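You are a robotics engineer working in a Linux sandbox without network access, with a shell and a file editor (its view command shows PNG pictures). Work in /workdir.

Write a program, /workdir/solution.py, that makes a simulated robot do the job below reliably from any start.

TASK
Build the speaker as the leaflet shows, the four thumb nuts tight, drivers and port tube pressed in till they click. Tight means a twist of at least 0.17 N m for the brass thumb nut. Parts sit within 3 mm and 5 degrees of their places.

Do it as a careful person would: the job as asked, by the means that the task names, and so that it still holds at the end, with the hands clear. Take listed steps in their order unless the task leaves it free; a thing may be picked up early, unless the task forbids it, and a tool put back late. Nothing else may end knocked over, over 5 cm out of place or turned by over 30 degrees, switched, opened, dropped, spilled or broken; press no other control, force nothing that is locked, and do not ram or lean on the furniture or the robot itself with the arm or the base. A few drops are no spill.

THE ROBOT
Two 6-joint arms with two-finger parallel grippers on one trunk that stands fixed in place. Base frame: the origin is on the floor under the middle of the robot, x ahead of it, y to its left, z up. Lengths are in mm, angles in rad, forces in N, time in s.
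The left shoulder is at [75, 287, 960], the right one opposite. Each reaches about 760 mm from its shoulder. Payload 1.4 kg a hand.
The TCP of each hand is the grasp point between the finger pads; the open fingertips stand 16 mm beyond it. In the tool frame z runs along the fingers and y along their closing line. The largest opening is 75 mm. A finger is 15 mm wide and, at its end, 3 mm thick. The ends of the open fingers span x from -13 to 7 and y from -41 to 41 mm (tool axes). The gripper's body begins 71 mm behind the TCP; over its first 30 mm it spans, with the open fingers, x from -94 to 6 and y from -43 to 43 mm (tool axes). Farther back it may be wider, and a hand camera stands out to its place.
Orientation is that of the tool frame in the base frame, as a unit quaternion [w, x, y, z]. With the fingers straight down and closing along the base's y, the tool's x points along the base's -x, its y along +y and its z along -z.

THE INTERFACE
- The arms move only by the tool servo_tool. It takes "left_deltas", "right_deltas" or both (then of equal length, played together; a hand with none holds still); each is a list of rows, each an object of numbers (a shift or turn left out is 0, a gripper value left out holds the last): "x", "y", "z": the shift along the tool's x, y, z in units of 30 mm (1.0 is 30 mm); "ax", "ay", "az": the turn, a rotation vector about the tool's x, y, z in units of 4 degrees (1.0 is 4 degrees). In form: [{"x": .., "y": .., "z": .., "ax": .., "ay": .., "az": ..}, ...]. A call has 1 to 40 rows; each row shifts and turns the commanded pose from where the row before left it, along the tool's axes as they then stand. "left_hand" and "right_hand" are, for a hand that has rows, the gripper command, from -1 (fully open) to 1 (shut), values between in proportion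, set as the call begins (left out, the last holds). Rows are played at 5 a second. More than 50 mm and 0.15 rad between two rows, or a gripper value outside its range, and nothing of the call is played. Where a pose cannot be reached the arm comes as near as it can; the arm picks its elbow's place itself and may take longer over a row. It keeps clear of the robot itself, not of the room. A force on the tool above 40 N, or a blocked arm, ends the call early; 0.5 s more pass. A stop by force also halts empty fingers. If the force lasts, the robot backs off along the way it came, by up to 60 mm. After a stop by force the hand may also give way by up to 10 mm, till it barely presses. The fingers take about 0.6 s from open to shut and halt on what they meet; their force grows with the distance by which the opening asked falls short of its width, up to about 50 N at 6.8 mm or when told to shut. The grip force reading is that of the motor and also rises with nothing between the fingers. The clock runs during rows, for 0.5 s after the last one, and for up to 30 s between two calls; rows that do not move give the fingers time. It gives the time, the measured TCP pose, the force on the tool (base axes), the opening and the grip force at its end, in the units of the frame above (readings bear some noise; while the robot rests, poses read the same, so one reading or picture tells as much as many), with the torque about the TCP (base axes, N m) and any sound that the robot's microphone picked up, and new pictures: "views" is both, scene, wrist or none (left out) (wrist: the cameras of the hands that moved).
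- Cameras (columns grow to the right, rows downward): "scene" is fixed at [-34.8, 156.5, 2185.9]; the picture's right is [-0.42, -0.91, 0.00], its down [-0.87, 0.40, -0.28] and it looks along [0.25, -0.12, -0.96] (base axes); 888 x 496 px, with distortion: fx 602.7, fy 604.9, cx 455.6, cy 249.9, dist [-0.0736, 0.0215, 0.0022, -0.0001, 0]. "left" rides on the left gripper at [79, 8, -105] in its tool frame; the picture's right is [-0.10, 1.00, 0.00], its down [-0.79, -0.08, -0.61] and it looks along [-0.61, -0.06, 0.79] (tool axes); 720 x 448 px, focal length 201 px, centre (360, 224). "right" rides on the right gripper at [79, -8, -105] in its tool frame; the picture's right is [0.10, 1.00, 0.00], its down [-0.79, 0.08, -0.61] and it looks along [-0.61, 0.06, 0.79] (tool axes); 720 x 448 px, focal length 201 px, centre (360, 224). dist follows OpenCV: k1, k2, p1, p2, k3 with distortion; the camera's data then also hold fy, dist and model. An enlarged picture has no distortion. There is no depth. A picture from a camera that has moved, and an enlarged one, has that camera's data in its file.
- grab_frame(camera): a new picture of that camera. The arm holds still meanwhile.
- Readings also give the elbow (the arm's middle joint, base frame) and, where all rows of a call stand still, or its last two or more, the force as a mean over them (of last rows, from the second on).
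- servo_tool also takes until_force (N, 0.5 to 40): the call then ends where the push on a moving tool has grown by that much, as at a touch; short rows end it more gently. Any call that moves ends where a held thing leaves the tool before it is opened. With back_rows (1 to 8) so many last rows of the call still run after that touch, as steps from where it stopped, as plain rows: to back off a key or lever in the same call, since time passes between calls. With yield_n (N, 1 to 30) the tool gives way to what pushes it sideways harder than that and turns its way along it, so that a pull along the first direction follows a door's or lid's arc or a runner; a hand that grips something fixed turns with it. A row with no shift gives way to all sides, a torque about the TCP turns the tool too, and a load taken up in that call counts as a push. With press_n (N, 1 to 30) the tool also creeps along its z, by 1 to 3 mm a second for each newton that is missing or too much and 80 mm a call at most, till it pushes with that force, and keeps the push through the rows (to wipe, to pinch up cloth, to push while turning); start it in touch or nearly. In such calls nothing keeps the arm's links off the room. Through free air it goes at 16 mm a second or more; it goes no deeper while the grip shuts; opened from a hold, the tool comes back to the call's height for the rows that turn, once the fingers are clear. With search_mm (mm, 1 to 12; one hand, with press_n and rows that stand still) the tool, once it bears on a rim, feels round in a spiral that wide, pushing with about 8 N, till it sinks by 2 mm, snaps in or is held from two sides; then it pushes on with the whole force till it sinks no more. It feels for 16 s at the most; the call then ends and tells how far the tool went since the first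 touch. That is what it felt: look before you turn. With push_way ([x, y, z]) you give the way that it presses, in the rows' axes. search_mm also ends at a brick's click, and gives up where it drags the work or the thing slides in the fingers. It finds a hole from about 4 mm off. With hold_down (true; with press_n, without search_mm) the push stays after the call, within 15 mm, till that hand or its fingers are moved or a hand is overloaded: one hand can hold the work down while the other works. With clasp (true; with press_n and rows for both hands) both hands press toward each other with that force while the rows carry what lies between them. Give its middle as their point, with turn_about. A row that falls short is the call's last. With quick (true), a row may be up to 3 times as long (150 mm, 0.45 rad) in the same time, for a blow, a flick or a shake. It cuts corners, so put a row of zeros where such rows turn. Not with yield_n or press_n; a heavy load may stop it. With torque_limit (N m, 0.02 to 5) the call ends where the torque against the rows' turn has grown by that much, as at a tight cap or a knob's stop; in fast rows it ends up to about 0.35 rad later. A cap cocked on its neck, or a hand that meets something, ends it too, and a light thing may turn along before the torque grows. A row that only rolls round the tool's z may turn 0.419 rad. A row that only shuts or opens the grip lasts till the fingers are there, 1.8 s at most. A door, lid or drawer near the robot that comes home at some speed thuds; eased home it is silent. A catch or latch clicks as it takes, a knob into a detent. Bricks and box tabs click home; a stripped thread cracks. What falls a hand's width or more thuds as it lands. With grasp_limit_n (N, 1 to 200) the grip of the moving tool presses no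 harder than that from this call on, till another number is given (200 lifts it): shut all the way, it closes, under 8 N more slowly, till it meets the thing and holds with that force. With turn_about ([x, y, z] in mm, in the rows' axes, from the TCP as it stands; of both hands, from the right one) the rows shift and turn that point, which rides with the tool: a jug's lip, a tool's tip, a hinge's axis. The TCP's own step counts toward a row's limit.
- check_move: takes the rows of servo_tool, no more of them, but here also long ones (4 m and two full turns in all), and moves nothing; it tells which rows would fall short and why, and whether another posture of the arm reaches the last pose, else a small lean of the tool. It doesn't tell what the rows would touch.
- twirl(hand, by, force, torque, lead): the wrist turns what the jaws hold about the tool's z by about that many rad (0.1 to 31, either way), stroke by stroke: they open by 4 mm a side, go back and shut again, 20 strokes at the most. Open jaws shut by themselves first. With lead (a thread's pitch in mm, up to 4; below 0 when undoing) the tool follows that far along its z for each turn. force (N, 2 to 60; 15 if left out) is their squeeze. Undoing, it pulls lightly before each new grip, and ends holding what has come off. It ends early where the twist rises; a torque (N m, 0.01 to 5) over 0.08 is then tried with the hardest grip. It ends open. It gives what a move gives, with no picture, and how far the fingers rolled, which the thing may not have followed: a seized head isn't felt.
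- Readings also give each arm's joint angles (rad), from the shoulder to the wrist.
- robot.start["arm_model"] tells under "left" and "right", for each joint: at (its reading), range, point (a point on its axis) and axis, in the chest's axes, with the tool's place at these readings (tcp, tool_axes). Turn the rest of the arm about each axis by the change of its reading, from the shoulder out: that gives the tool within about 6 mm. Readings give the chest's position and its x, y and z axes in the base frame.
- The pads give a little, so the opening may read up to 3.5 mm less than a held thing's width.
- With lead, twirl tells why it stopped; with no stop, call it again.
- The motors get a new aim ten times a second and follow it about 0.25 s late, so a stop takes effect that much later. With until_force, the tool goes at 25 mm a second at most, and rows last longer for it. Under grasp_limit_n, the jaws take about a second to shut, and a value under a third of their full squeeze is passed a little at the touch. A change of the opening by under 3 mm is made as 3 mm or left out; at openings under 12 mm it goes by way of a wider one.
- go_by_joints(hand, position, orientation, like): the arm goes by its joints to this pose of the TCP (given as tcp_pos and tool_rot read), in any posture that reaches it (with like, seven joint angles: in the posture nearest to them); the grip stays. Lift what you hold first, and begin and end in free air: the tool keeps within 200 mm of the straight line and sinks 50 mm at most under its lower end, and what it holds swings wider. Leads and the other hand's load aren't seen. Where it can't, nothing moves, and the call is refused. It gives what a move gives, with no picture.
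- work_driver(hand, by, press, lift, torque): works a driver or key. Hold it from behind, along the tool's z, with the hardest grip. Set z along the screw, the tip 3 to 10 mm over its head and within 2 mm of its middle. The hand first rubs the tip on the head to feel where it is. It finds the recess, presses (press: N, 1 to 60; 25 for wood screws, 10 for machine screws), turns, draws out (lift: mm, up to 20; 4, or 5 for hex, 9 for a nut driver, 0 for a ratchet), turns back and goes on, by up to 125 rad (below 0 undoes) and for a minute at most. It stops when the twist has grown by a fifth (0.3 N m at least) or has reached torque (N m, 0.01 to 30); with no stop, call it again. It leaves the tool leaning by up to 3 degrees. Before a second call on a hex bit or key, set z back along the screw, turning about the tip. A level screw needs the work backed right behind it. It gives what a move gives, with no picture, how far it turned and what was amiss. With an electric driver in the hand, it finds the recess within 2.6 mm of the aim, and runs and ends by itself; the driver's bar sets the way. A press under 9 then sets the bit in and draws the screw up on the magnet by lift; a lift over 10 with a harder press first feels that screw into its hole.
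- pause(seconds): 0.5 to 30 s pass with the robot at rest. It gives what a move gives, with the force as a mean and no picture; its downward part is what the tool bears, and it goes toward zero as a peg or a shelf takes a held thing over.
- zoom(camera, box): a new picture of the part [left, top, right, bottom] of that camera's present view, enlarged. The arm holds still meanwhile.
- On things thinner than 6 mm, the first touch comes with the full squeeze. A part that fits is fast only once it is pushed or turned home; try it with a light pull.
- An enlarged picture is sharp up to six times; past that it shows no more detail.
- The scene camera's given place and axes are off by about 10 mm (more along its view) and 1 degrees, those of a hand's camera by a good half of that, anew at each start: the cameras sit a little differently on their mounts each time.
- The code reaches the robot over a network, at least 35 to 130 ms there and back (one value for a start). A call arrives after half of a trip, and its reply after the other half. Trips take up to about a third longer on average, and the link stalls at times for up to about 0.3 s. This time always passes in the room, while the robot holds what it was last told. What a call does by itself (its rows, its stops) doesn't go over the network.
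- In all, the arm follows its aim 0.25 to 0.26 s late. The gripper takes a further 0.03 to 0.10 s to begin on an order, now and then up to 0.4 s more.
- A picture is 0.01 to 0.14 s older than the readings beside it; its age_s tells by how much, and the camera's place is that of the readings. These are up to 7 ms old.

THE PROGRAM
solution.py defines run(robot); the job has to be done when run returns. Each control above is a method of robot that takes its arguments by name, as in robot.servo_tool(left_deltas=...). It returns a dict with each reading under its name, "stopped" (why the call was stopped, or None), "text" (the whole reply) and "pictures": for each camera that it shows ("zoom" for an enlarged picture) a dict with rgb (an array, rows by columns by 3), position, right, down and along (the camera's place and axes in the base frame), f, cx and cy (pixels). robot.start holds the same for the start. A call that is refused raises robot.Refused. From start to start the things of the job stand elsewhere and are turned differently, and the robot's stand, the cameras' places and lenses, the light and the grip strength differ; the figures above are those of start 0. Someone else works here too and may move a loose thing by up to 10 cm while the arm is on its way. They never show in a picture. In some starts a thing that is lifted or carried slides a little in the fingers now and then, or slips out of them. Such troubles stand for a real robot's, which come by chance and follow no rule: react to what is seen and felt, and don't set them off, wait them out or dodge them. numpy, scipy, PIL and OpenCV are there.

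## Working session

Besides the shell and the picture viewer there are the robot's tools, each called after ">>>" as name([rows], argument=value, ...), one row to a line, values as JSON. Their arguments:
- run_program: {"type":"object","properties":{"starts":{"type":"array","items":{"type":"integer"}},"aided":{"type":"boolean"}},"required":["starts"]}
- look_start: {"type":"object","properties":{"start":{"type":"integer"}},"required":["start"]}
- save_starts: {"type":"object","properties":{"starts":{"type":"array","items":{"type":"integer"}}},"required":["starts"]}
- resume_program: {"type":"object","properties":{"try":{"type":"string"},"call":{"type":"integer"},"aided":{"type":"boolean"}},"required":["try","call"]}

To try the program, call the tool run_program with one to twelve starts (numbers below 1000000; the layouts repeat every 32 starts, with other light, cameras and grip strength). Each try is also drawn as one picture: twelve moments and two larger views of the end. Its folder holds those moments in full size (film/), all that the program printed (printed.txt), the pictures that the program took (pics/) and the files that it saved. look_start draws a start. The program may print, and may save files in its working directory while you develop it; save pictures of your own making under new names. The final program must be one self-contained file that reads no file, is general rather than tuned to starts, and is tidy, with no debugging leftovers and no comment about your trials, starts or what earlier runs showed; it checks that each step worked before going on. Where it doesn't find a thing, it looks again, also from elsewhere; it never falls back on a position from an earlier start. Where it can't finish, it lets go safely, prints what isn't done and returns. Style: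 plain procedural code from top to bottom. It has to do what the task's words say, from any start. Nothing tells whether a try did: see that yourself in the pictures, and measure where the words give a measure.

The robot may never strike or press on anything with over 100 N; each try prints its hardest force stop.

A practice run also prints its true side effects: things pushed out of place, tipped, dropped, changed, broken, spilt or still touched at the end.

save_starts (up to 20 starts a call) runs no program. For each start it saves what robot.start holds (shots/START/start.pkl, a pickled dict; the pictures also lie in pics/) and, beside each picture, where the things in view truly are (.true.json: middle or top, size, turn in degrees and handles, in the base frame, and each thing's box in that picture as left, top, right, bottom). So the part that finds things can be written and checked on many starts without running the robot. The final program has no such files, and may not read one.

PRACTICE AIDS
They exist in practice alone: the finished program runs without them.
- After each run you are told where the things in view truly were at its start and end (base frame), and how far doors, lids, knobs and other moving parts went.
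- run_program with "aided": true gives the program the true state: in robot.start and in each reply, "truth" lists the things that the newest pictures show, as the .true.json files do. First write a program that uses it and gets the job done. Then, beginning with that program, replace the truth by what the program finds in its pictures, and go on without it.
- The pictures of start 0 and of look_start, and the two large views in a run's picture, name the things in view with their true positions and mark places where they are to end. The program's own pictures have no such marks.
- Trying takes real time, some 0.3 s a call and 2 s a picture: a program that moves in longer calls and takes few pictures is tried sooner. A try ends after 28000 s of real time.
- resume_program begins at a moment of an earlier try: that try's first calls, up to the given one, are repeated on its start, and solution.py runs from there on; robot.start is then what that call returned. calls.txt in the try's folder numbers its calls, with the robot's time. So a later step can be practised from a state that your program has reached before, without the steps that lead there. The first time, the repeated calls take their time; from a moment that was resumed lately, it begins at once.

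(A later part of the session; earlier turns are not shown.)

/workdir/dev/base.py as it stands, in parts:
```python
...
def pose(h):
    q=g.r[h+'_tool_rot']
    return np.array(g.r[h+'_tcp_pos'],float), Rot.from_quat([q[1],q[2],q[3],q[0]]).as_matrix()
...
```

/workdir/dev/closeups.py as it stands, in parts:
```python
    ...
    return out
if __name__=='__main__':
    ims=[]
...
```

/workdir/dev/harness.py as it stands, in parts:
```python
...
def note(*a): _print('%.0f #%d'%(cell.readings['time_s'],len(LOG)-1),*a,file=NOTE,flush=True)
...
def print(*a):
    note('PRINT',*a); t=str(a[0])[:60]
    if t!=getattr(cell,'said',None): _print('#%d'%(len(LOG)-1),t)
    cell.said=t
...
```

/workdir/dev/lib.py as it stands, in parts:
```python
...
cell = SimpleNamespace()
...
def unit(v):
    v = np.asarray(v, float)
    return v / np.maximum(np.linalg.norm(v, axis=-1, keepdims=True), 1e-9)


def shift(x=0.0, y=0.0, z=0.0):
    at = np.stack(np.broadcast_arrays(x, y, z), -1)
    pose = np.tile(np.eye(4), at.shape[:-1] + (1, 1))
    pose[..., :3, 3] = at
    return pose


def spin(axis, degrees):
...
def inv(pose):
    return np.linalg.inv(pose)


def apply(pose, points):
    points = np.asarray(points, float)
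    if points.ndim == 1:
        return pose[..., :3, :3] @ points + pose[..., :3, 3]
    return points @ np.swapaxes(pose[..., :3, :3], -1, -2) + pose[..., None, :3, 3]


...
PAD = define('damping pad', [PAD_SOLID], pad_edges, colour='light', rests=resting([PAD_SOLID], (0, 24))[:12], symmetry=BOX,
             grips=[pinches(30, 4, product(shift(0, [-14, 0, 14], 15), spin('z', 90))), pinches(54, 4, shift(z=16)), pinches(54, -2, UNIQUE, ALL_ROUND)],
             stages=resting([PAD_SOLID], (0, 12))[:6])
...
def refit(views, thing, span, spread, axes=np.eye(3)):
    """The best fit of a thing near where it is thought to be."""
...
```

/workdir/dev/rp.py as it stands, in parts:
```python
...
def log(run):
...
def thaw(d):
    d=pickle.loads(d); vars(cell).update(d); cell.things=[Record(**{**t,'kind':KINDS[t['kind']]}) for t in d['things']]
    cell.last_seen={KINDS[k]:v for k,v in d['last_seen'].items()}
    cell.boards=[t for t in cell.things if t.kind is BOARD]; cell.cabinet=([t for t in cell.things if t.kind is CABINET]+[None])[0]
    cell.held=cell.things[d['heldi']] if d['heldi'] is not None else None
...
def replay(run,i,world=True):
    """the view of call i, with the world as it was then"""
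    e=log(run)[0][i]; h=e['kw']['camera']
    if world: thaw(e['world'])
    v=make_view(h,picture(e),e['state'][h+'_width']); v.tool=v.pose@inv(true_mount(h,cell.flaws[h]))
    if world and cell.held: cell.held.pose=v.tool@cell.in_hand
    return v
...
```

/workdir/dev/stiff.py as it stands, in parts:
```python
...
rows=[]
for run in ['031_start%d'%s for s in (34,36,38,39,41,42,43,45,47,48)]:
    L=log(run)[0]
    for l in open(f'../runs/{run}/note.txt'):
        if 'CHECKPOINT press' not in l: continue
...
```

View /workdir/dev/a.png

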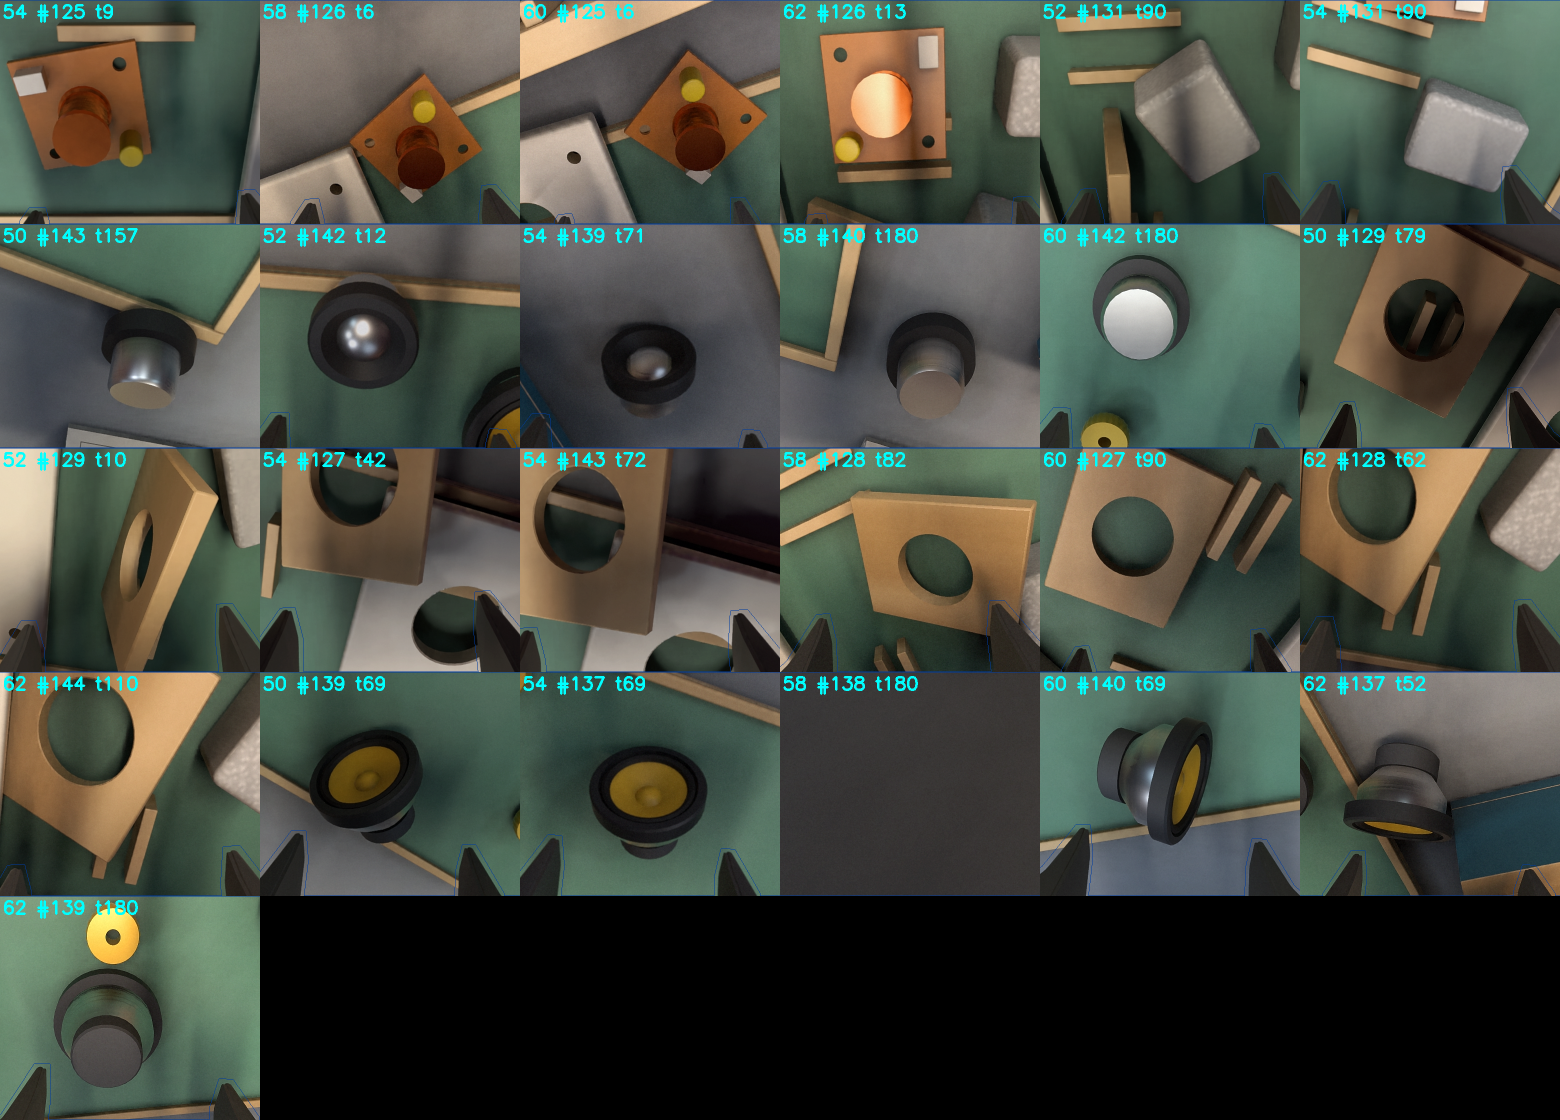

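```bash
cd /workdir/dev; cat > padchk.py <<'E'
from rp import *
import re
# run: baffle(x,y,yaw), woofers, nuts, pads (true, at the end)
T={34:((369,88,-120),[(411,159),(353,61)],[(340,-40),(397,214),(271,0),(466,174)],[(344,45),(417,169)]),
36:((356,-7,-92),[(358,76),(355,-38)],[(319,118),(392,-132),(399,116),(312,-130)],[(355,-58),(357,87)]),
38:((398,8,-73.5),[(407,-22),(374,87)],[(471,-100),(394,-122)],[(411,-39),(371,98)]),
39:((333,-12,-89),[(331,71),(333,-43)],[(375,-134),(290,112),(295,-136),(370,114)],[(334,-62),(328,84)]),
41:((340,-65,-75),[(319,16),(348,-95)],[(411,-173),(347,66),(333,-194),(269,46)],[(353,-113),(317,26)]),
42:((398,-106,-75),[(377,-26),(406,-136)],[(469,-216),(328,3),(405,23),(392,-237)],[(411,-155),(373,-17)]),
43:((416,30,-90),[(416,113)],[(375,153),(456,-94),(376,-95),(455,154)],[(416,-20),(416,125)]),
44:((390,15,-61),[],[(486,-73),(416,-112),(294,104)],[(414,-29),(344,98)]),
45:((396,91,-134),[(455,150),(375,69)],[(455,208),(338,-25),(281,31),(512,152)],[(361,56),(461,158)]),
47:((433,95,-135),[(492,154),(412,73)],[(492,211),(374,-21),(549,155),(317,36)],[(399,58),(498,161)]),
48:((324,-18,-90),[(324,65),(324,-49)],[(284,105),(363,-143),(364,105),(283,-143)],[(321,-68),(324,75)])}
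def cases():
  for s,(b,w,n,p) in T.items():
    def res(x):
        q=apply(inv(shift(x[0],x[1])@spin('z',x[2])),np.c_[n,np.zeros(len(n))])[:,:2]; return (np.abs(q)-(124,40)).ravel()
    x=least_squares(res,np.array(b,float)).x; P=apply(inv(shift(x[0],x[1])@spin('z',x[2])),np.c_[p,np.zeros(2)])
    run='031_start%d'%s; last={}
    for l in open(f'../runs/{run}/note.txt'):
        if 'refit damping' in l:
            i=int(l.split()[1][1:]); thaw(log(run)[0][i]['world'])
            for k,t in enumerate(cell.things):
                q=inv(cell.cabinet.pose)@t.pose
                if t.kind is PAD and t.place is None and not cell.held and abs(q[1,3])<0.01: last[round(q[0,3])]=(i,k)
    for px,(i,k) in sorted(last.items()):
        yield run,i,k,P[np.abs(P[:,0]-px).argmin(),:2]-(px,0)
if __name__=='__main__':
    D=[]
    for run,i,k,true in cases():
        v=replay(run,i); t=cell.things[k]; f=refit([v],t,3,[3,3,.3,.3,.3,3]); e=(inv(cell.cabinet.pose)@f.pose)[:2,3]-(inv(cell.cabinet.pose)@t.pose)[:2,3]
        eye=apply(inv(cell.cabinet.pose),v.pose[:3,3])-(inv(cell.cabinet.pose)@t.pose)[:3,3]; d=unit(eye[:2])
        print(run[-2:],i,'true',true,'seen',e,'eye',eye.round(),'bias along %.1f'%((e-true)@d),'%.2f'%f.share); D.append(np.r_[(e-true)@d,e-true])
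    print(np.mean(D,0),np.std(D,0))
E
python3 padchk.py
```

```text
34 84 true [-1.27  0.25] seen [-1.38  0.82] eye [ -13. -115.  177.] bias along -0.6 0.61
34 104 true [-1.38  0.17] seen [-0.67 -0.17] eye [-13. -99. 206.] bias along 0.2 0.69
36 104 true [-0.01 -1.12] seen [ 0.27 -0.63] eye [  -4. -113.  178.] bias along -0.5 0.63
36 125 true [0.99 0.92] seen [1.18 1.17] eye [  1. -61. 210.] bias along -0.2 0.72
38 83 true [ 0.15 -1.72] seen [-0.38 -0.56] eye [-103.    6.  209.] bias along 0.6 0.71
38 102 true [-1.14 -0.89] seen [-1.06 -0.07] eye [  -7. -134.  185.] bias along -0.8 0.65
39 84 true [-1.07 -2.54] seen [-1.12 -1.57] eye [  -7. -111.  173.] bias along -1.0 0.65
39 110 true [1.02 0.45] seen [0.24 1.68] eye [  -9. -104.  192.] bias along -1.2 0.66
41 82 true [1.35 0.91] seen [1.49 1.47] eye [-95.  10. 203.] bias along -0.1 0.70
41 105 true [ 0.94 -0.14] seen [ 0.55 -0.26] eye [ 12.  78. 220.] bias along -0.2 0.68
42 84 true [ 0.71 -1.47] seen [ 0.96 -1.36] eye [-85.  12. 210.] bias along -0.2 0.72
42 120 true [-0.16 -0.38] seen [-0.22  0.27] eye [  14. -105.  216.] bias along -0.7 0.69
43 83 true [-1.5   0.96] seen [-1.02  0.58] eye [-103.   14.  202.] bias along -0.5 0.69
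43 106 true [-0.5   0.26] seen [-0.52 -0.03] eye [ -15. -108.  202.] bias along 0.3 0.65
44 98 true [-0.4   0.49] seen [-0.02  0.79] eye [-88.   8. 187.] bias along -0.3 0.66
44 132 true [ 0.61 -0.96] seen [ 0.8  -1.17] eye [ 10.  68. 206.] bias along -0.2 0.71
45 116 true [ 1.36 -0.62] seen [1.25 0.29] eye [  -3. -119.  187.] bias along -0.9 0.62
45 135 true [ 0.2  -0.43] seen [ 1.02 -0.36] eye [  -4. -103.  202.] bias along -0.1 0.73
47 150 true [ 1.55 -0.37] seen [1.38 0.2 ] eye [-70.  11. 215.] bias along 0.3 0.68
47 177 true [0.39 2.21] seen [0.19 2.36] eye [  -4. -106.  202.] bias along -0.1 0.70
48 85 true [-0.    0.16] seen [0.22 0.17] eye [  -7. -122.  181.] bias along -0.0 0.61
48 105 true [-0.99 -2.32] seen [-1.05 -1.52] eye [  -5. -103.  213.] bias along -0.8 0.67
[-0.32  0.06  0.38] [0.44 0.36 0.48]
```

```bash
cd /workdir && wc -l src/* && cat src/a_geometry.py src/b_kinematics.py src/c_shapes.py
```

```text
  105 src/a_geometry.py
   84 src/b_kinematics.py
  114 src/c_shapes.py
  196 src/d_kinds.py
  147 src/e_moving.py
  150 src/f_seeing.py
  352 src/g_survey.py
  144 src/h_planning.py
  155 src/i_handling.py
  269 src/j_building.py
 1716 total
"""Builds the speaker kit. Lengths are in mm; a pose is a 4 x 4 matrix in the base frame."""
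from functools import lru_cache
from types import SimpleNamespace

import cv2
import numpy as np
from scipy import ndimage
from scipy.optimize import least_squares
from scipy.spatial import ConvexHull
from scipy.spatial.transform import Rotation

HANDS = ('left', 'right')
TABLE = 740.0
UP = np.array([0.0, 0.0, 1.0])

cell = SimpleNamespace()


class Record(SimpleNamespace):
    """Named values; a record is equal only to itself."""
    __eq__, __ne__, __hash__ = object.__eq__, object.__ne__, object.__hash__


class Trouble(Exception):
    """An attempt did not work; another one may."""


class Defeat(Exception):
    """The job cannot be finished."""


# ---------------------------------------------------------------- geometry

def unit(v):
    v = np.asarray(v, float)
    return v / np.maximum(np.linalg.norm(v, axis=-1, keepdims=True), 1e-9)


def shift(x=0.0, y=0.0, z=0.0):
    at = np.stack(np.broadcast_arrays(x, y, z), -1)
    pose = np.tile(np.eye(4), at.shape[:-1] + (1, 1))
    pose[..., :3, 3] = at
    return pose


def spin(axis, degrees):
    angle = np.radians(degrees)
    i, j = {'x': (1, 2), 'y': (2, 0), 'z': (0, 1)}[axis]
    pose = np.tile(np.eye(4), np.shape(angle) + (1, 1))
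    pose[..., i, i] = pose[..., j, j] = np.cos(angle)
    pose[..., j, i], pose[..., i, j] = np.sin(angle), -np.sin(angle)
    return pose


def frame(at, axes):
    pose = shift(*at)
    pose[:3, :3] = Rotation.from_matrix(axes).as_matrix()
    return pose


def inv(pose):
    return np.linalg.inv(pose)


def apply(pose, points):
    points = np.asarray(points, float)
    if points.ndim == 1:
        return pose[..., :3, :3] @ points + pose[..., :3, 3]
    return points @ np.swapaxes(pose[..., :3, :3], -1, -2) + pose[..., None, :3, 3]


def nudge(pose, twist):
    """The pose, shifted by twist[:3] and turned about its own origin by the rotation vector twist[3:] (rad)."""
    moved = shift(*(pose[:3, 3] + twist[:3]))
    moved[:3, :3] = Rotation.from_rotvec(twist[3:]).as_matrix() @ pose[:3, :3]
    return moved


def twist_between(a, b):
    turn = b[..., :3, :3] @ np.swapaxes(a[..., :3, :3], -1, -2)
    return np.concatenate([b[..., :3, 3] - a[..., :3, 3], Rotation.from_matrix(turn).as_rotvec()], -1)


def gap(a, b):
    """Distance (mm) and angle (degrees) between two poses."""
    twist = twist_between(a, b)
    return np.linalg.norm(twist[..., :3], axis=-1), np.degrees(np.linalg.norm(twist[..., 3:], axis=-1))


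def heading(pose):
    return np.degrees(np.arctan2(pose[..., 1, 0], pose[..., 0, 0]))


def level(pose, z):
    return shift(*pose[:2, 3], z) @ spin('z', heading(pose))


def product(*families):
    """Every product of one pose from each family."""
    poses = np.eye(4)[None]
    for family in families:
        poses = (poses[:, None] @ np.reshape(family, (-1, 4, 4))).reshape(-1, 4, 4)
    return poses


# ---------------------------------------------------------------- the arms

FEET = {'left': shift(60, 300, 960), 'right': shift(60, -300, 960)}
UPPER_ARM, FOREARM, CRANK, WRIST = 264.0, 252.3, 13.75, 74.0
WRIST_TO_TCP = np.array([44.3, 0.0, 166.3])
JOINT_LOW = np.array([-140.0, -88.0, 42.0, -88.0, -88.0, -118.0])
JOINT_HIGH = np.array([140.0, 118.0, 175.0, 88.0, 88.0, 118.0])

# What the readings do not know: 6 joint offsets (degrees), the sag of 4 joints (degrees per metre of lever),
# the foot's shift and lean, and the camera's shift and turn on its mount.
FLAWS_USUAL = np.r_[np.zeros(6), 2.5, -3.0, 12.5, 13.0, np.zeros(11)]
FLAWS_SPREAD = np.r_[np.full(6, 2.5), 2.0, 2.0, 2.5, 2.5, 4.0, 4.0, 4.0, 0.5, 0.5, 4.0, 4.0, 8.0, 0.5, 0.5, 0.5]


def links(joints):
    """Frames at the shoulder, elbow, wrist bend, wrist swing and TCP, from the arm's foot."""
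    q = np.moveaxis(joints, -1, 0)
    shoulder = spin('z', -q[0]) @ shift(20) @ spin('y', q[1])
    elbow = shoulder @ shift(z=UPPER_ARM) @ spin('y', q[2] - CRANK)
    bend = elbow @ shift(z=FOREARM) @ spin('y', q[3] + CRANK)
    swing = bend @ shift(z=WRIST) @ spin('x', -q[4])
    return shoulder, elbow, bend, swing, swing @ spin('z', -q[5]) @ shift(*WRIST_TO_TCP)


def solve_joints(tool):
    """Joint angles (degrees) for tool poses given from the arm's foot; an arm that is too short comes out straight."""
    wrist = apply(tool, -WRIST_TO_TCP)
    azimuth = np.degrees(np.arctan2(wrist[..., 1], wrist[..., 0]))
    axes = spin('z', -azimuth) @ tool
    pitch = np.arctan2(axes[..., 0, 2], axes[..., 2, 2]) % (2 * np.pi)
    out = np.hypot(wrist[..., 0], wrist[..., 1]) - 20 - WRIST * np.sin(pitch)
    up = wrist[..., 2] - WRIST * np.cos(pitch)
    fold = np.arccos(np.clip((out ** 2 + up ** 2 - UPPER_ARM ** 2 - FOREARM ** 2) / (2 * UPPER_ARM * FOREARM), -1, 1))
    lean = np.arctan2(out, up) - np.arctan2(FOREARM * np.sin(fold), UPPER_ARM + FOREARM * np.cos(fold))
    swing, roll = np.arcsin(np.clip(axes[..., 1, 2], -1, 1)), -np.arctan2(axes[..., 1, 0], axes[..., 1, 1])
    joints = np.degrees(np.stack([np.radians(-azimuth), lean, fold, pitch - lean - fold, swing, roll], -1))
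    return joints + (0, 0, CRANK, -CRANK, 0, 0)


def joint_errors(flaws, joints):
    *hinges, tool = links(joints)
    weight_at = apply(tool, np.array([-44.0, 0.0, -110.0]))
    axes = [hinge[..., :3, 1] for hinge in hinges[:3]] + [-hinges[3][..., :3, 0]]
    errors = np.zeros(np.shape(joints)) + flaws[:6]
    for j, (hinge, axis) in enumerate(zip(hinges, axes)):
        errors[..., j + 1] += flaws[6 + j] * np.cross(axis, hinge[..., :3, 3] - weight_at)[..., 2] / 1000
    return errors


def true_foot(hand, flaws):
    return nudge(FEET[hand], np.r_[flaws[10:13], np.radians(flaws[13:15]), 0])


def true_tool(hand, flaws, read):
    joints = solve_joints(inv(FEET[hand]) @ read)
    return true_foot(hand, flaws) @ links(joints + joint_errors(flaws, joints))[-1]


def true_mount(hand, flaws):
    return nudge(cell.mounts[hand], np.r_[flaws[15:18], np.radians(flaws[18:])])


def true_camera(hand, flaws, told):
    return true_tool(hand, flaws, told @ inv(cell.mounts[hand])) @ true_mount(hand, flaws)


def joints_for(hand, tool):
    """The joint readings at which the tool truly stands at these poses."""
    flaws = cell.flaws[hand]
    joints = solve_joints(inv(true_foot(hand, flaws)) @ tool)
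    return joints - joint_errors(flaws, joints - flaws[:6])


def tool_for(hand, joints):
    flaws = cell.flaws[hand]
    return true_foot(hand, flaws) @ links(joints + joint_errors(flaws, joints))[-1]


def leeway(hand, tool):
    """Degrees between the joints and their nearest stop at these poses."""
    joints = joints_for(hand, tool)
    return np.minimum(joints - JOINT_LOW, JOINT_HIGH - joints).min(-1)


# ---------------------------------------------------------------- shapes
# A solid is convex and is given by its corners. An edge point is a place and a direction.

def block(x0, x1, y0, y1, z0, z1):
    return np.array([(x, y, z) for x in (x0, x1) for y in (y0, y1) for z in (z0, z1)], float)


def rounded(x, y, z, radius):
    """A block about the origin with rounded edges."""
    bulge = radius * (unit(block(0, 1, 0, 1, 0, 1)[1:]) - 1)
    return np.vstack([((x, y, z) + bulge) * signs for signs in block(-1, 1, -1, 1, -1, 1)])


def ring(radius, z, x=0.0, y=0.0, count=48):
    a = np.arange(count) * 2 * np.pi / count
    return np.c_[x + radius * np.cos(a), y + radius * np.sin(a), np.full(count, z), -np.sin(a), np.cos(a), 0 * a]


def drum(radius, z0, z1, x=0.0, y=0.0):
    return np.vstack([ring(radius, z, x, y)[:, :3] for z in (z0, z1)])


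def lathe(*profile):
    """A round solid from pairs of a radius and a height."""
    return np.vstack([ring(radius, z)[:, :3] for radius, z in profile])


def loop(corners, step=3.0):
    """Evenly spaced edge points round a closed polygon."""
    corners = np.vstack([corners, corners[:1]]).astype(float)
    sides = np.diff(corners, axis=0)
    ends = np.r_[0, np.cumsum(np.linalg.norm(sides, axis=1))]
    along = np.arange(step / 2, ends[-1], step)
    side = np.searchsorted(ends, along) - 1
    return np.c_[corners[side] + (along - ends[side])[:, None] * unit(sides[side]), unit(sides[side])]


def rectangle(x, y, z, step=3.0):
    return loop([(-x, -y, z), (x, -y, z), (x, y, z), (-x, y, z)], step)


def flip(edges):
    return edges * (1, 1, 1, -1, -1, -1)


def planes_of(solids):
    """The faces of each solid, as rows of an outward normal and an offset."""
    faces = [np.unique(ConvexHull(solid).equations.round(4), axis=0) for solid in solids]
    return np.array([np.resize(planes, (max(map(len, faces)), 4)) for planes in faces], 'float32')


def crossings(points, eye, planes, inset):
    """Where the lines from the points (0) to the eye (1) enter and leave each solid."""
    outside = np.einsum('nk,spk->nsp', np.float32(points), planes[..., :3], optimize=True) + planes[..., 3] + np.float32(inset)
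    rate = planes[..., :3] @ np.float32(eye) + planes[..., 3] + np.float32(inset) - outside
    at = -outside / np.where(rate == 0, np.float32(1e-6), rate)
    return np.where(rate < 0, at, -np.inf).max(-1), np.where(rate >= 0, at, np.inf).min(-1)


def outline(solid, eye, step=2.0):
    """The edge points at which a solid stands out against its background."""
    along = unit(solid.mean(0) - eye)
    right = unit(np.cross(along, (0.31, 0.53, 0.79)))
    flat = (solid - eye) @ np.c_[right, np.cross(right, along)] / np.maximum((solid - eye) @ along, 5)[:, None]
    return loop(solid[cv2.convexHull(np.float32(flat * 1000), returnPoints=False)[:, 0]], step)


def joint_outline(kind, eye, step=2.0):
    """The outline of a thing's first two solids, taken together."""
    parts = [outline(solid, eye, step) for solid in kind.solids[:2]]
    return np.vstack([edges[np.greater(*crossings(edges[:, :3], eye, kind.planes[other, None], 0.1))[:, 0]]
                      for edges, other in zip(parts, (1, 0))])


def skin(solids, step):
    """Points on the solids' surfaces."""
    points = []
    for solid in solids:
        for a, b, c in solid[ConvexHull(solid).simplices]:
            n = int(max(np.linalg.norm(v) for v in (b - a, c - a, c - b)) * 1.5 / step) + 1
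            u, v = np.triu_indices(n + 1)
            points.append(a + np.outer(u, b - a) / n + np.outer(n - v, c - a) / n)
    points = np.vstack([solid for solid in solids if len(solid) < 30] + points)
    return points[np.unique(np.round(points / step), axis=0, return_index=True)[1]]


# Sections of a finger: height along the tool's z, back edge, thickness.
FINGER = [(16, -6, 3.2), (-11, -28, 7.6), (-34, -53, 17.5), (-44, -94, 21), (-62, -94, 25)]
HAND_BODY = [block(-96, 8, -48, 48, -105, -59), block(66, 98, -17, 17, -135, -101), block(-20, 70, -8, 8, -135, -115)]
WRIST_BODY = [block(-76, -12, -32, 32, -200, -105)]


def fingers(opening):
    sections = [block(back, 6, opening / 2, opening / 2 + thick, z, z)[::2] for z, back, thick in FINGER]
    return [np.vstack(pair) * (1, side, 1) for side in (1, -1) for pair in zip(sections, sections[1:])]


FINGER_POINTS = skin(fingers(0)[:4], 5.0)
BODY_POINTS = np.vstack([skin(HAND_BODY, 9.0), skin(WRIST_BODY, 18.0)])


def hand_points(opening):
    finger = FINGER_POINTS + (0, opening / 2, 0)
    return np.vstack([finger, finger * (1, -1, 1), BODY_POINTS])


def fingertip_edges(opening):
    """The outline of both fingertips as the hand's own camera sees it."""
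    corners = np.array([(6, 11.5, -20), (6, 7.6, -11), (6, 3.2, 15.2), (6, 2.5, 16), (6, 0.4, 15.6), (-6, 0, 15.5), (-17, 0, 2), (-26, 0, -12)])
    edges = loop(corners + (0, opening / 2, 0), 0.7)
    edges = edges[:np.argmin(np.linalg.norm(edges[:, :3] - corners[-1] - (0, opening / 2, 0), axis=1))]
    return np.vstack([edges, flip(edges * (1, -1, 1, 1, -1, 1))])
```

```bash
cd /workdir && cat src/d_kinds.py src/e_moving.py
```

```text
# ---------------------------------------------------------------- the things of the job

def define(name, solids, edges, **more):
    """edges(eye, up) gives the edge points to look for, by shade, in the thing's own frame."""
    points = skin(solids, 7.0)
    centre = (points.min(0) + points.max(0)) / 2
    size = np.linalg.norm(points - centre, axis=1).max()
    return Record(name=name, solids=solids, planes=planes_of(solids), edges=edges, points=points, middle=centre, size=size, **more)


def middle(thing):
    return apply(thing.pose, thing.kind.middle)


def turns(count):
    return spin('z', np.arange(count) * 360 / count)


def resting(solids, *ways):
    """Poses on a plane at height 0. A way of resting is a tilt about y, and the number of headings to try."""
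    corners = np.vstack(solids)
    poses = []
    for tilt, headings in ways:
        tipped = apply(spin('y', tilt), corners)
        centre = (tipped.min(0) + tipped.max(0)) / 2
        poses.append(product(turns(headings), shift(-centre[0], -centre[1], -tipped[:, 2].min()), spin('y', tilt)))
    return np.vstack(poses)


def pinches(span, depth, lines, leans=np.arange(-21, 43, 7)):
    """Grips that close to a span along the y of each line, with the fingertips that deep past it."""
    return span, product(lines, spin('y', 180 - leans), shift(z=depth - 16))


def mirrored(solid, *signs):
    return [solid * (x, y, 1) for x, y in signs]


ENDS, SIDES, CORNERS = [(1, 1), (-1, 1)], [(1, 1), (1, -1)], [(1, 1), (-1, -1), (1, -1), (-1, 1)]
EITHER_WAY = spin('z', [0, -5, 5, 180, 175, 185])
UNIQUE, BOX, ROUND, ALL_ROUND = turns(1), product(turns(2), spin('x', [0, 180])), turns(24), np.arange(-180, 180, 7.5)
BOARD_TOP, RIM = TABLE + 8, TABLE + 85

# A parts board has its origin on its green surface.
BOARD_RIM = mirrored(block(-160, 160, 134, 140, -8, 4), *SIDES) + mirrored(block(154, 160, -140, 140, -8, 4), *ENDS)


def board_edges(eye, up):
    inner = np.vstack([rectangle(154, 134, z, 5.0) for z in (0, 4)])
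    faces_eye = np.cross(inner[:, 3:], eye - inner[:, :3])[:, 2] > 0
    return [('green', inner[faces_eye == (inner[:, 2] == 0)]), ('wood', outline(block(-160, 160, -140, 140, -8, 4), eye, 5.0))]


BOARD = define('parts board', BOARD_RIM + [block(-160, 160, -140, 140, -8, 0)], board_edges)

# The cabinet has its origin in the middle of its rim; x runs from the terminals to the port.
STUDS, STUD_TOP = [(124 * x, 40 * y) for x, y in CORNERS], 24.0
PEGS, SLOT = [(-64, -18), (-26, 18)], -2.0
RIBS = [block(x - 1.4, x + 1.4, -29, 29, -70, -60) for x in (-112, -76, 32, 68)]
SLOT_POSTS = [post + (SLOT, 0, 0) for post in mirrored(block(5.25, 11.2, 36, 43, -70, -4), *CORNERS)]
RED_TERMINAL = block(-156, -140, 5, 19, -58, -44)
CABINET_SOLIDS = (mirrored(block(-140, 140, 43, 55, -85, 0), *SIDES) + mirrored(block(128, 140, -55, 55, -85, 0), *ENDS)
                  + mirrored(block(114, 128, 30, 43, -70, 0), *CORNERS) + SLOT_POSTS + RIBS + mirrored(RED_TERMINAL, *SIDES)
                  + [block(x - 3, x + 3, y - 3, y + 3, 0, STUD_TOP) for x, y in STUDS] + [block(-140, 140, -55, 55, -85, -70)])


def cabinet_edges(eye, up):
    half = [(114, -43), (114, -30), (128, -30), (128, 30), (114, 30), (114, 43)]
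    inner = loop([(x * side, y * side, 0) for side in (1, -1) for x, y in half], 4.0)
    faces_eye = np.cross(inner[:, 3:], eye - inner[:, :3])[:, 2] > 8
    light = [inner[faces_eye & (np.abs(inner[:, 0] - SLOT) > 14)] - (0, 0, 69.5, 0, 0, 0)]
    for x in (rib[:, 0].mean() for rib in RIBS):
        side = np.sign(eye[0] - x)
        if abs(eye[0] - x) > 35:
            face = loop([(x + 1.35 * side, y * side, z) for y, z in ((-28, -60.3), (28, -60.3), (28, -69.5), (-28, -69.5))])
            light.append(face[face[:, 5] == 0])
    tops = np.vstack([rectangle(2.95, 3.5, 0, 2.0) + (*post[:, :2].mean(0), -4, 0, 0, 0) for post in SLOT_POSTS])
    light.append(tops[np.abs(tops[:, 1]) < 42.5])
    return [('wood', rectangle(140, 55, 0, 4.0)), ('wood', flip(inner)), ('light', np.vstack(light)), ('red', outline(RED_TERMINAL, eye, 3.0))]


CABINET = define('cabinet', CABINET_SOLIDS, cabinet_edges, colour='wood', rests=product(EITHER_WAY, shift(z=85)), symmetry=UNIQUE,
                 grips=[pinches(19, 14, product(shift(SLOT, 0, -14), turns(2), shift(y=45.5), turns(2), shift(4)))], stages=product(turns(24), shift(z=85)))

# The crossover has its origin on top of its plate.
CROSSOVER_SOLIDS = [drum(11.9, 0, 25.8), block(-27, 27, -26, 26, -2, 0), drum(5.25, 0, 15, -17.8, 17.1), block(12, 24, -23.2, -15.4, 0, 8)]


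def crossover_edges(eye, up):
    holes = np.vstack([flip(ring(2.6, 0, 19 * side, 18 * side, 12)) for side in (1, -1)])
    return [('orange', joint_outline(CROSSOVER, eye)), ('orange', holes), ('lemon', outline(CROSSOVER_SOLIDS[2], eye)),
            ('white', outline(CROSSOVER_SOLIDS[3][1::2], eye))]


CROSSOVER = define('crossover', CROSSOVER_SOLIDS, crossover_edges, colour='orange', rests=product(turns(24), shift(z=6)), symmetry=UNIQUE,
                   grips=[pinches(24, 4, product(shift(z=17), turns(2), spin('z', np.arange(-90, 11, 10))))], stages=product(turns(12), shift(z=6)))

PAD_SOLID = rounded(15, 27, 20, 4)


def pad_edges(eye, up):
    axis = np.argmax(np.abs(up))
    top = PAD_SOLID[PAD_SOLID[:, axis] * np.sign(up[axis]) > PAD_SOLID[:, axis].max() - 1.8]
    return [('grey', outline(PAD_SOLID, eye)), ('light', outline(top, eye, 3.0))]


PAD = define('damping pad', [PAD_SOLID], pad_edges, colour='light', rests=resting([PAD_SOLID], (0, 24))[:12], symmetry=BOX,
             grips=[pinches(30, 4, product(shift(0, [-14, 0, 14], 15), spin('z', 90))), pinches(54, 4, shift(z=16)), pinches(54, -2, UNIQUE, ALL_ROUND)],
             stages=resting([PAD_SOLID], (0, 12))[:6])

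BRACE_SOLID = rounded(42, 4.5, 34, 1.2)


def brace_edges(eye, up):
    side = np.sign(eye[1])
    window = ring(20, 4.5) @ np.kron(np.eye(2), spin('x', -90 * side)[:3, :3]).T
    ends = [edges[np.abs(edges[:, 4]) > 0.9] for edges in (outline(BRACE_SOLID, eye, 0.5), rectangle(41.65, 3.5, 33.65, 0.5))]
    return [('timber', np.vstack([outline(BRACE_SOLID, eye, 3.0), *ends, flip(window) if abs(eye[1]) > 25 else window[:0]]))]


BRACE_HOLDER = shift(-30, 85) @ spin('z', 90)
BRACE = define('window brace', [BRACE_SOLID], brace_edges, colour='wood', rests=resting([BRACE_SOLID], (0, 24))[:12], symmetry=BOX,
               grips=[pinches(9, 7, shift(3, 0, 26))], stages=resting([BRACE_SOLID], (0, 12))[:6])

# The baffle has its origin on its white top face.
WOOFER_HOLES, TWEETER_HOLE, PORT_HOLE = (-82.0, 32.0), -25.0, 92.4
BAFFLE_SOLID = rounded(140, 55, 6, 2.5) - (0, 0, 6)
BAFFLE_HOLES = np.vstack([ring(24.4, 0, x) for x in WOOFER_HOLES] + [ring(16.5, 0, TWEETER_HOLE, 0, 36), ring(15.4, 0, PORT_HOLE, 0, 36)]
                         + [ring(3.3, 0, x, y, 12) for x, y in STUDS])


def baffle_edges(eye, up):
    return [('white', rectangle(139.2, 54.2, -0.3, 4.0)), ('white', flip(BAFFLE_HOLES))]


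BAFFLE = define('baffle', [BAFFLE_SOLID], baffle_edges, colour='white', rests=product(EITHER_WAY, shift(z=26)), symmetry=UNIQUE,
                grips=[pinches(17, 4, product(shift(-0.5, 0, -6.5), spin('z', [90, -90])))], stages=product(turns(24), shift(z=12)))

# The round parts have their origin in the middle of their top face.
NUT_SOLIDS = [lathe((11.2, 0), (11.95, -0.75), (11.95, -9.2), (11.2, -10)), drum(7, -15, -10)]
WOOFER_SOLIDS = [lathe((28, 0), (29, -1), (29, -9)), lathe((23.5, -9), (23.5, -14), (16, -30)), lathe((17, -30), (17, -40), (16, -41))]
TWEETER_SOLIDS = [lathe((20.3, 0), (21, -0.7), (21, -8.8)), drum(15.5, -27, -9)]
TUBE_SOLIDS = [lathe((17.9, 0), (18.9, -1), (18.9, -9.1)), lathe((14.25, -9), (14.25, -52.7), (12.9, -54))]


def nut_edges(eye, up):
    return [('brass', joint_outline(NUT, eye, 1.5)), ('light', np.vstack([flip(ring(3.3, 0, count=16)), ring(3.3, -15, count=16)]))]


def woofer_edges(eye, up):
    return [('dark', outline(WOOFER_SOLIDS[0], eye)), ('dark', outline(WOOFER_SOLIDS[2], eye)), ('yellow', ring(19.2, -2.5))]


def tweeter_edges(eye, up):
    return [('dark', outline(TWEETER_SOLIDS[0], eye, 1.5))]


def tube_edges(eye, up):
    return [('red', joint_outline(TUBE, eye, 1.5))]


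def round_kind(name, solids, edges, colour, depth, rests, stages):
    """A round part is held by its widest ring, that far below its top face."""
    grips = [pinches(2 * solids[0][:, 0].max(), 4, shift(z=-depth), ALL_ROUND)]
    return define(name, solids, edges, colour=colour, rests=resting(solids, *rests), symmetry=ROUND, grips=grips, stages=resting(solids, *stages))


NUT = round_kind('thumb nut', NUT_SOLIDS, nut_edges, 'yellow', 5, [(0, 1), (32, 8), (90, 12), (180, 1)], [(0, 1), (20, 8), (90, 8)])
WOOFER = round_kind('woofer', WOOFER_SOLIDS, woofer_edges, 'yellow', 3, [(0, 1)], [(0, 1)])
TWEETER = round_kind('tweeter', TWEETER_SOLIDS, tweeter_edges, 'dark', 3, [(0, 1)], [(0, 1)])
TUBE = round_kind('port tube', TUBE_SOLIDS, tube_edges, 'red', 4, [(85, 24), (0, 1), (180, 1)], [(0, 1), (85, 12)])

# What stands round the job: the robot's chest, and the leaflet, whose origin is in the middle of its foot.
CHEST = define('chest', [block(60, 165, -430, 430, TABLE, 900)], None)
SHEET = apply(spin('y', 27), block(0, 2, -210, 210, 0, 297))
LEAFLET = define('leaflet', [block(x, 150, -212, 212, 0, 2 * x + 20) for x in range(0, 130, 10)], lambda eye, up: [('white', outline(SHEET, eye, 6.0))])
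LEAFLET.planes = planes_of([SHEET])


def leaflet_step(kind, places, engages, within, rests=0.0, gape=10.0, force=200, slack=4.0):
    """A step of the leaflet. The places are in the cabinet's frame. On its way down the part engages between two heights
    over its place, lined up within so many mm; it is let go at the height where it rests, the jaws parting by the gape."""
    return Record(kind=kind, places=places, engages=engages, within=within, rests=rests, gape=gape, force=force, slack=slack)


STEPS = {step.kind: step for step in [
    leaflet_step(CROSSOVER, [shift(-45, 0, -67.5)], (13, 13), 0.8, gape=8),
    leaflet_step(PAD, [shift(x, 0, -50) for x in (-94, 50)], (10, 10), 1.0, rests=4, gape=4, force=8, slack=2.5),
    leaflet_step(BRACE, [shift(SLOT, 0, -36) @ spin('z', 90)], (70, 66), 0.7),
    leaflet_step(BAFFLE, [shift(z=12)], (24, 24), 1.0, gape=8),
    leaflet_step(NUT, [shift(x, y, 32.5) for x, y in STUDS], (6.5, 6.5), 0.9),
    leaflet_step(WOOFER, [shift(x, 0, 21) for x in WOOFER_HOLES], (32, 8), 1.3, rests=3, gape=8),
    leaflet_step(TWEETER, [shift(TWEETER_HOLE, 0, 21)], (18, 16), 1.0, rests=3, gape=8),
    leaflet_step(TUBE, [shift(PORT_HOLE, 0, 21)], (45, 42), 1.2, rests=3, gape=8)]}


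# ---------------------------------------------------------------- moving

MAP_CORNER, MAP_SIZE = np.array([60, -760]), np.array([860, 1520])
SWING = np.array([0.45, 0.0, 0.0, 0.0, -0.5, 0.6])
PARKED = {'left': np.array([-45.0, -25, 110, 72, 0, 0]), 'right': np.array([55.0, -25, 110, 72, 0, 0])}


def call(name, **arguments):
    try:
        reply = getattr(cell.robot, name)(**arguments)
    except cell.robot.Refused as refusal:
        raise Trouble(f'{name} was refused: {refusal}') from None
    if reply.get('time_s') is not None:
        cell.readings.update(reply)
    cell.sounds += str(reply.get('heard') or '')
    return reply


def read_tool(hand):
    axes = Rotation.from_quat(np.roll(cell.readings[hand + '_tool_rot'], -1)).as_matrix()
    return frame(cell.readings[hand + '_tcp_pos'], axes)


def tool(hand):
    return true_tool(hand, cell.flaws[hand], read_tool(hand))


def width(hand):
    return cell.readings[hand + '_width']


def stance(x, y, z, yaw=0.0, tilt=0.0):
    """The tool pointing down, its fingertips tilted away from its camera's side."""
    return shift(x, y, z) @ spin('z', yaw) @ spin('y', 180 - np.asarray(tilt))


def height_map(things, margin):
    """The height of whatever lies within the margin of each square millimetre."""
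    solids = [apply(thing.pose, solid) for thing in things for solid in thing.kind.solids]
    heights = np.full(MAP_SIZE, TABLE, 'float32')
    for solid in sorted(solids, key=lambda corners: corners[:, 2].max()):
        outline = cv2.convexHull(np.round(solid[:, :2] - MAP_CORNER)[:, ::-1].astype('int32'))
        cv2.fillConvexPoly(heights, outline, float(solid[:, 2].max()))
    return cv2.dilate(heights, cv2.getStructuringElement(cv2.MORPH_ELLIPSE, (2 * margin + 1,) * 2))


def headroom(heights, poses, points):
    """How far points that ride on these poses could be lowered before they touch."""
    room = []
    for some in np.array_split(np.float32(poses), 1 + len(poses) // 300):
        placed = np.float32(points) @ some[:, :3, :3].transpose(0, 2, 1) + some[:, None, :3, 3]
        x, y = (np.clip(placed[..., k] - (MAP_CORNER[k] - 0.5), 0, MAP_SIZE[k] - 1).astype('int32') for k in (0, 1))
        room.append((placed[..., 2] - heights[x, y]).min(1))
    return np.concatenate(room)


def standing(*left_out):
    return [thing for thing in cell.things if thing is not cell.held and thing not in left_out]


def aims_for(hand, way, extra=0.0):
    """The commands that bring the tool to these poses, given how far the soft joints lagged last."""
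    joints = joints_for(hand, np.asarray(way)) + cell.lags[hand] + extra
    return FEET[hand] @ links(np.clip(joints, JOINT_LOW - (0, 0, 10, 0, 0, 0), JOINT_HIGH))[-1]


def servo(hand, aims, pace=30.0, opening=None, rest=1, **options):
    """Play the way through these commanded poses, at most that many mm a row. Tells whether the torque limit ended it."""
    rows, last = [], cell.aims[hand]
    for aim in aims:
        distance, angle = gap(last, aim)
        count = int(max(distance / pace, angle / min(pace / 2, 24 if 'quick' in options else 8))) + 1
        step = twist_between(last, aim) / count
        for k in range(count):
            back = nudge(last, step * k)[:3, :3].T
            values = np.r_[back @ step[:3] / 30, np.degrees(back @ step[3:]) / 4]
            rows.append(dict(zip(('x', 'y', 'z', 'ax', 'ay', 'az'), values.tolist())))
        last = aim
    rows += [{'x': 0.0}] * rest
    if opening is not None:
        options[hand + '_hand'] = float(np.clip(1 - opening / 37.5, -1, 1))
    for first in range(0, len(rows), 40):
        stopped = call('servo_tool', **{hand + '_deltas': rows[first:first + 40]}, **options)['stopped']
        if stopped:
            cell.aims[hand] = read_tool(hand)
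            if 'torque_limit' in options:
                return True
            raise Trouble(stopped)
    cell.aims[hand] = last
    return False


def renew_aim(hand):
    """A stop leaves the commanded pose unknown by some mm; in free air, set it outright."""
    aim = cell.aims[hand]
    call('go_by_joints', hand=hand, position=aim[:3, 3].tolist(), like=list(cell.readings[hand + '_joint angles']),
         orientation=np.roll(Rotation.from_matrix(aim[:3, :3]).as_quat(), 1).tolist())


def grip(hand, opening, force=200):
    servo(hand, [], opening=opening, rest=2 if force > 50 else 5, grasp_limit_n=force)


def note_lag(hand, trust=1.0):
    aim, read = (solve_joints(inv(FEET[hand]) @ pose) for pose in (cell.aims[hand], read_tool(hand)))
    cell.lags[hand] += trust * (aim - read - cell.lags[hand])


def push(hand, *way, pace=5.0, **options):
    return servo(hand, aims_for(hand, way), pace, **options)


def come_down(hand, goal, drop, way=(), pace=12.0, **options):
    """Come to a pose from above and from one side, so that each joint's play is taken up the same way every time."""
    down = shift(z=[drop, drop - 1, 7, 4.5, 2.5, 1, 0]) @ goal
    aims = aims_for(hand, [*way, down[0], *down])
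    aims[-8] = aims_for(hand, down[0], SWING)
    servo(hand, aims, pace, **options)


def settle(hand, goal, way=(), pace=15.0, trust=0.6, **options):
    """Come to a pose in free air, and learn the joints' lag there."""
    come_down(hand, goal, 11, way, pace, **options)
    note_lag(hand, trust)


def park(hand):
    travel(hand, tool_for(hand, PARKED[hand]))


def travel(hand, goal, opening=None):
    """Go to a pose by way of the joints, over everything that stands in between."""
    if cell.active != hand:
        park(cell.active)
    cell.active = hand
    start, end = joints_for(hand, tool(hand)), joints_for(hand, goal)
    way = tool_for(hand, np.linspace(start, end, int(np.abs((end - start) / (1, 1, 1, 1.5, 1.5, 1.7)).max() / 4.2) + 2))
    points = hand_points(max(width(hand), opening or 0))
    if cell.held:
        points = np.vstack([points, apply(cell.in_hand, cell.held.kind.points)])
    needed = way[:, 2, 3] + np.maximum(18 - headroom(height_map(standing(), 14), way, points), 0)
    apart = np.abs(np.subtract.outer(*[np.arange(len(way))] * 2))
    way[:, 2, 3] = (needed - 25 * np.maximum(apart - 1, 0)).max(1)
    way = way if way[-1, 2, 3] > goal[2, 3] + 11 else way[:-1]
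    settle(hand, goal, way, 32.0 if cell.held else 45.0, 1.0, opening=opening)
```

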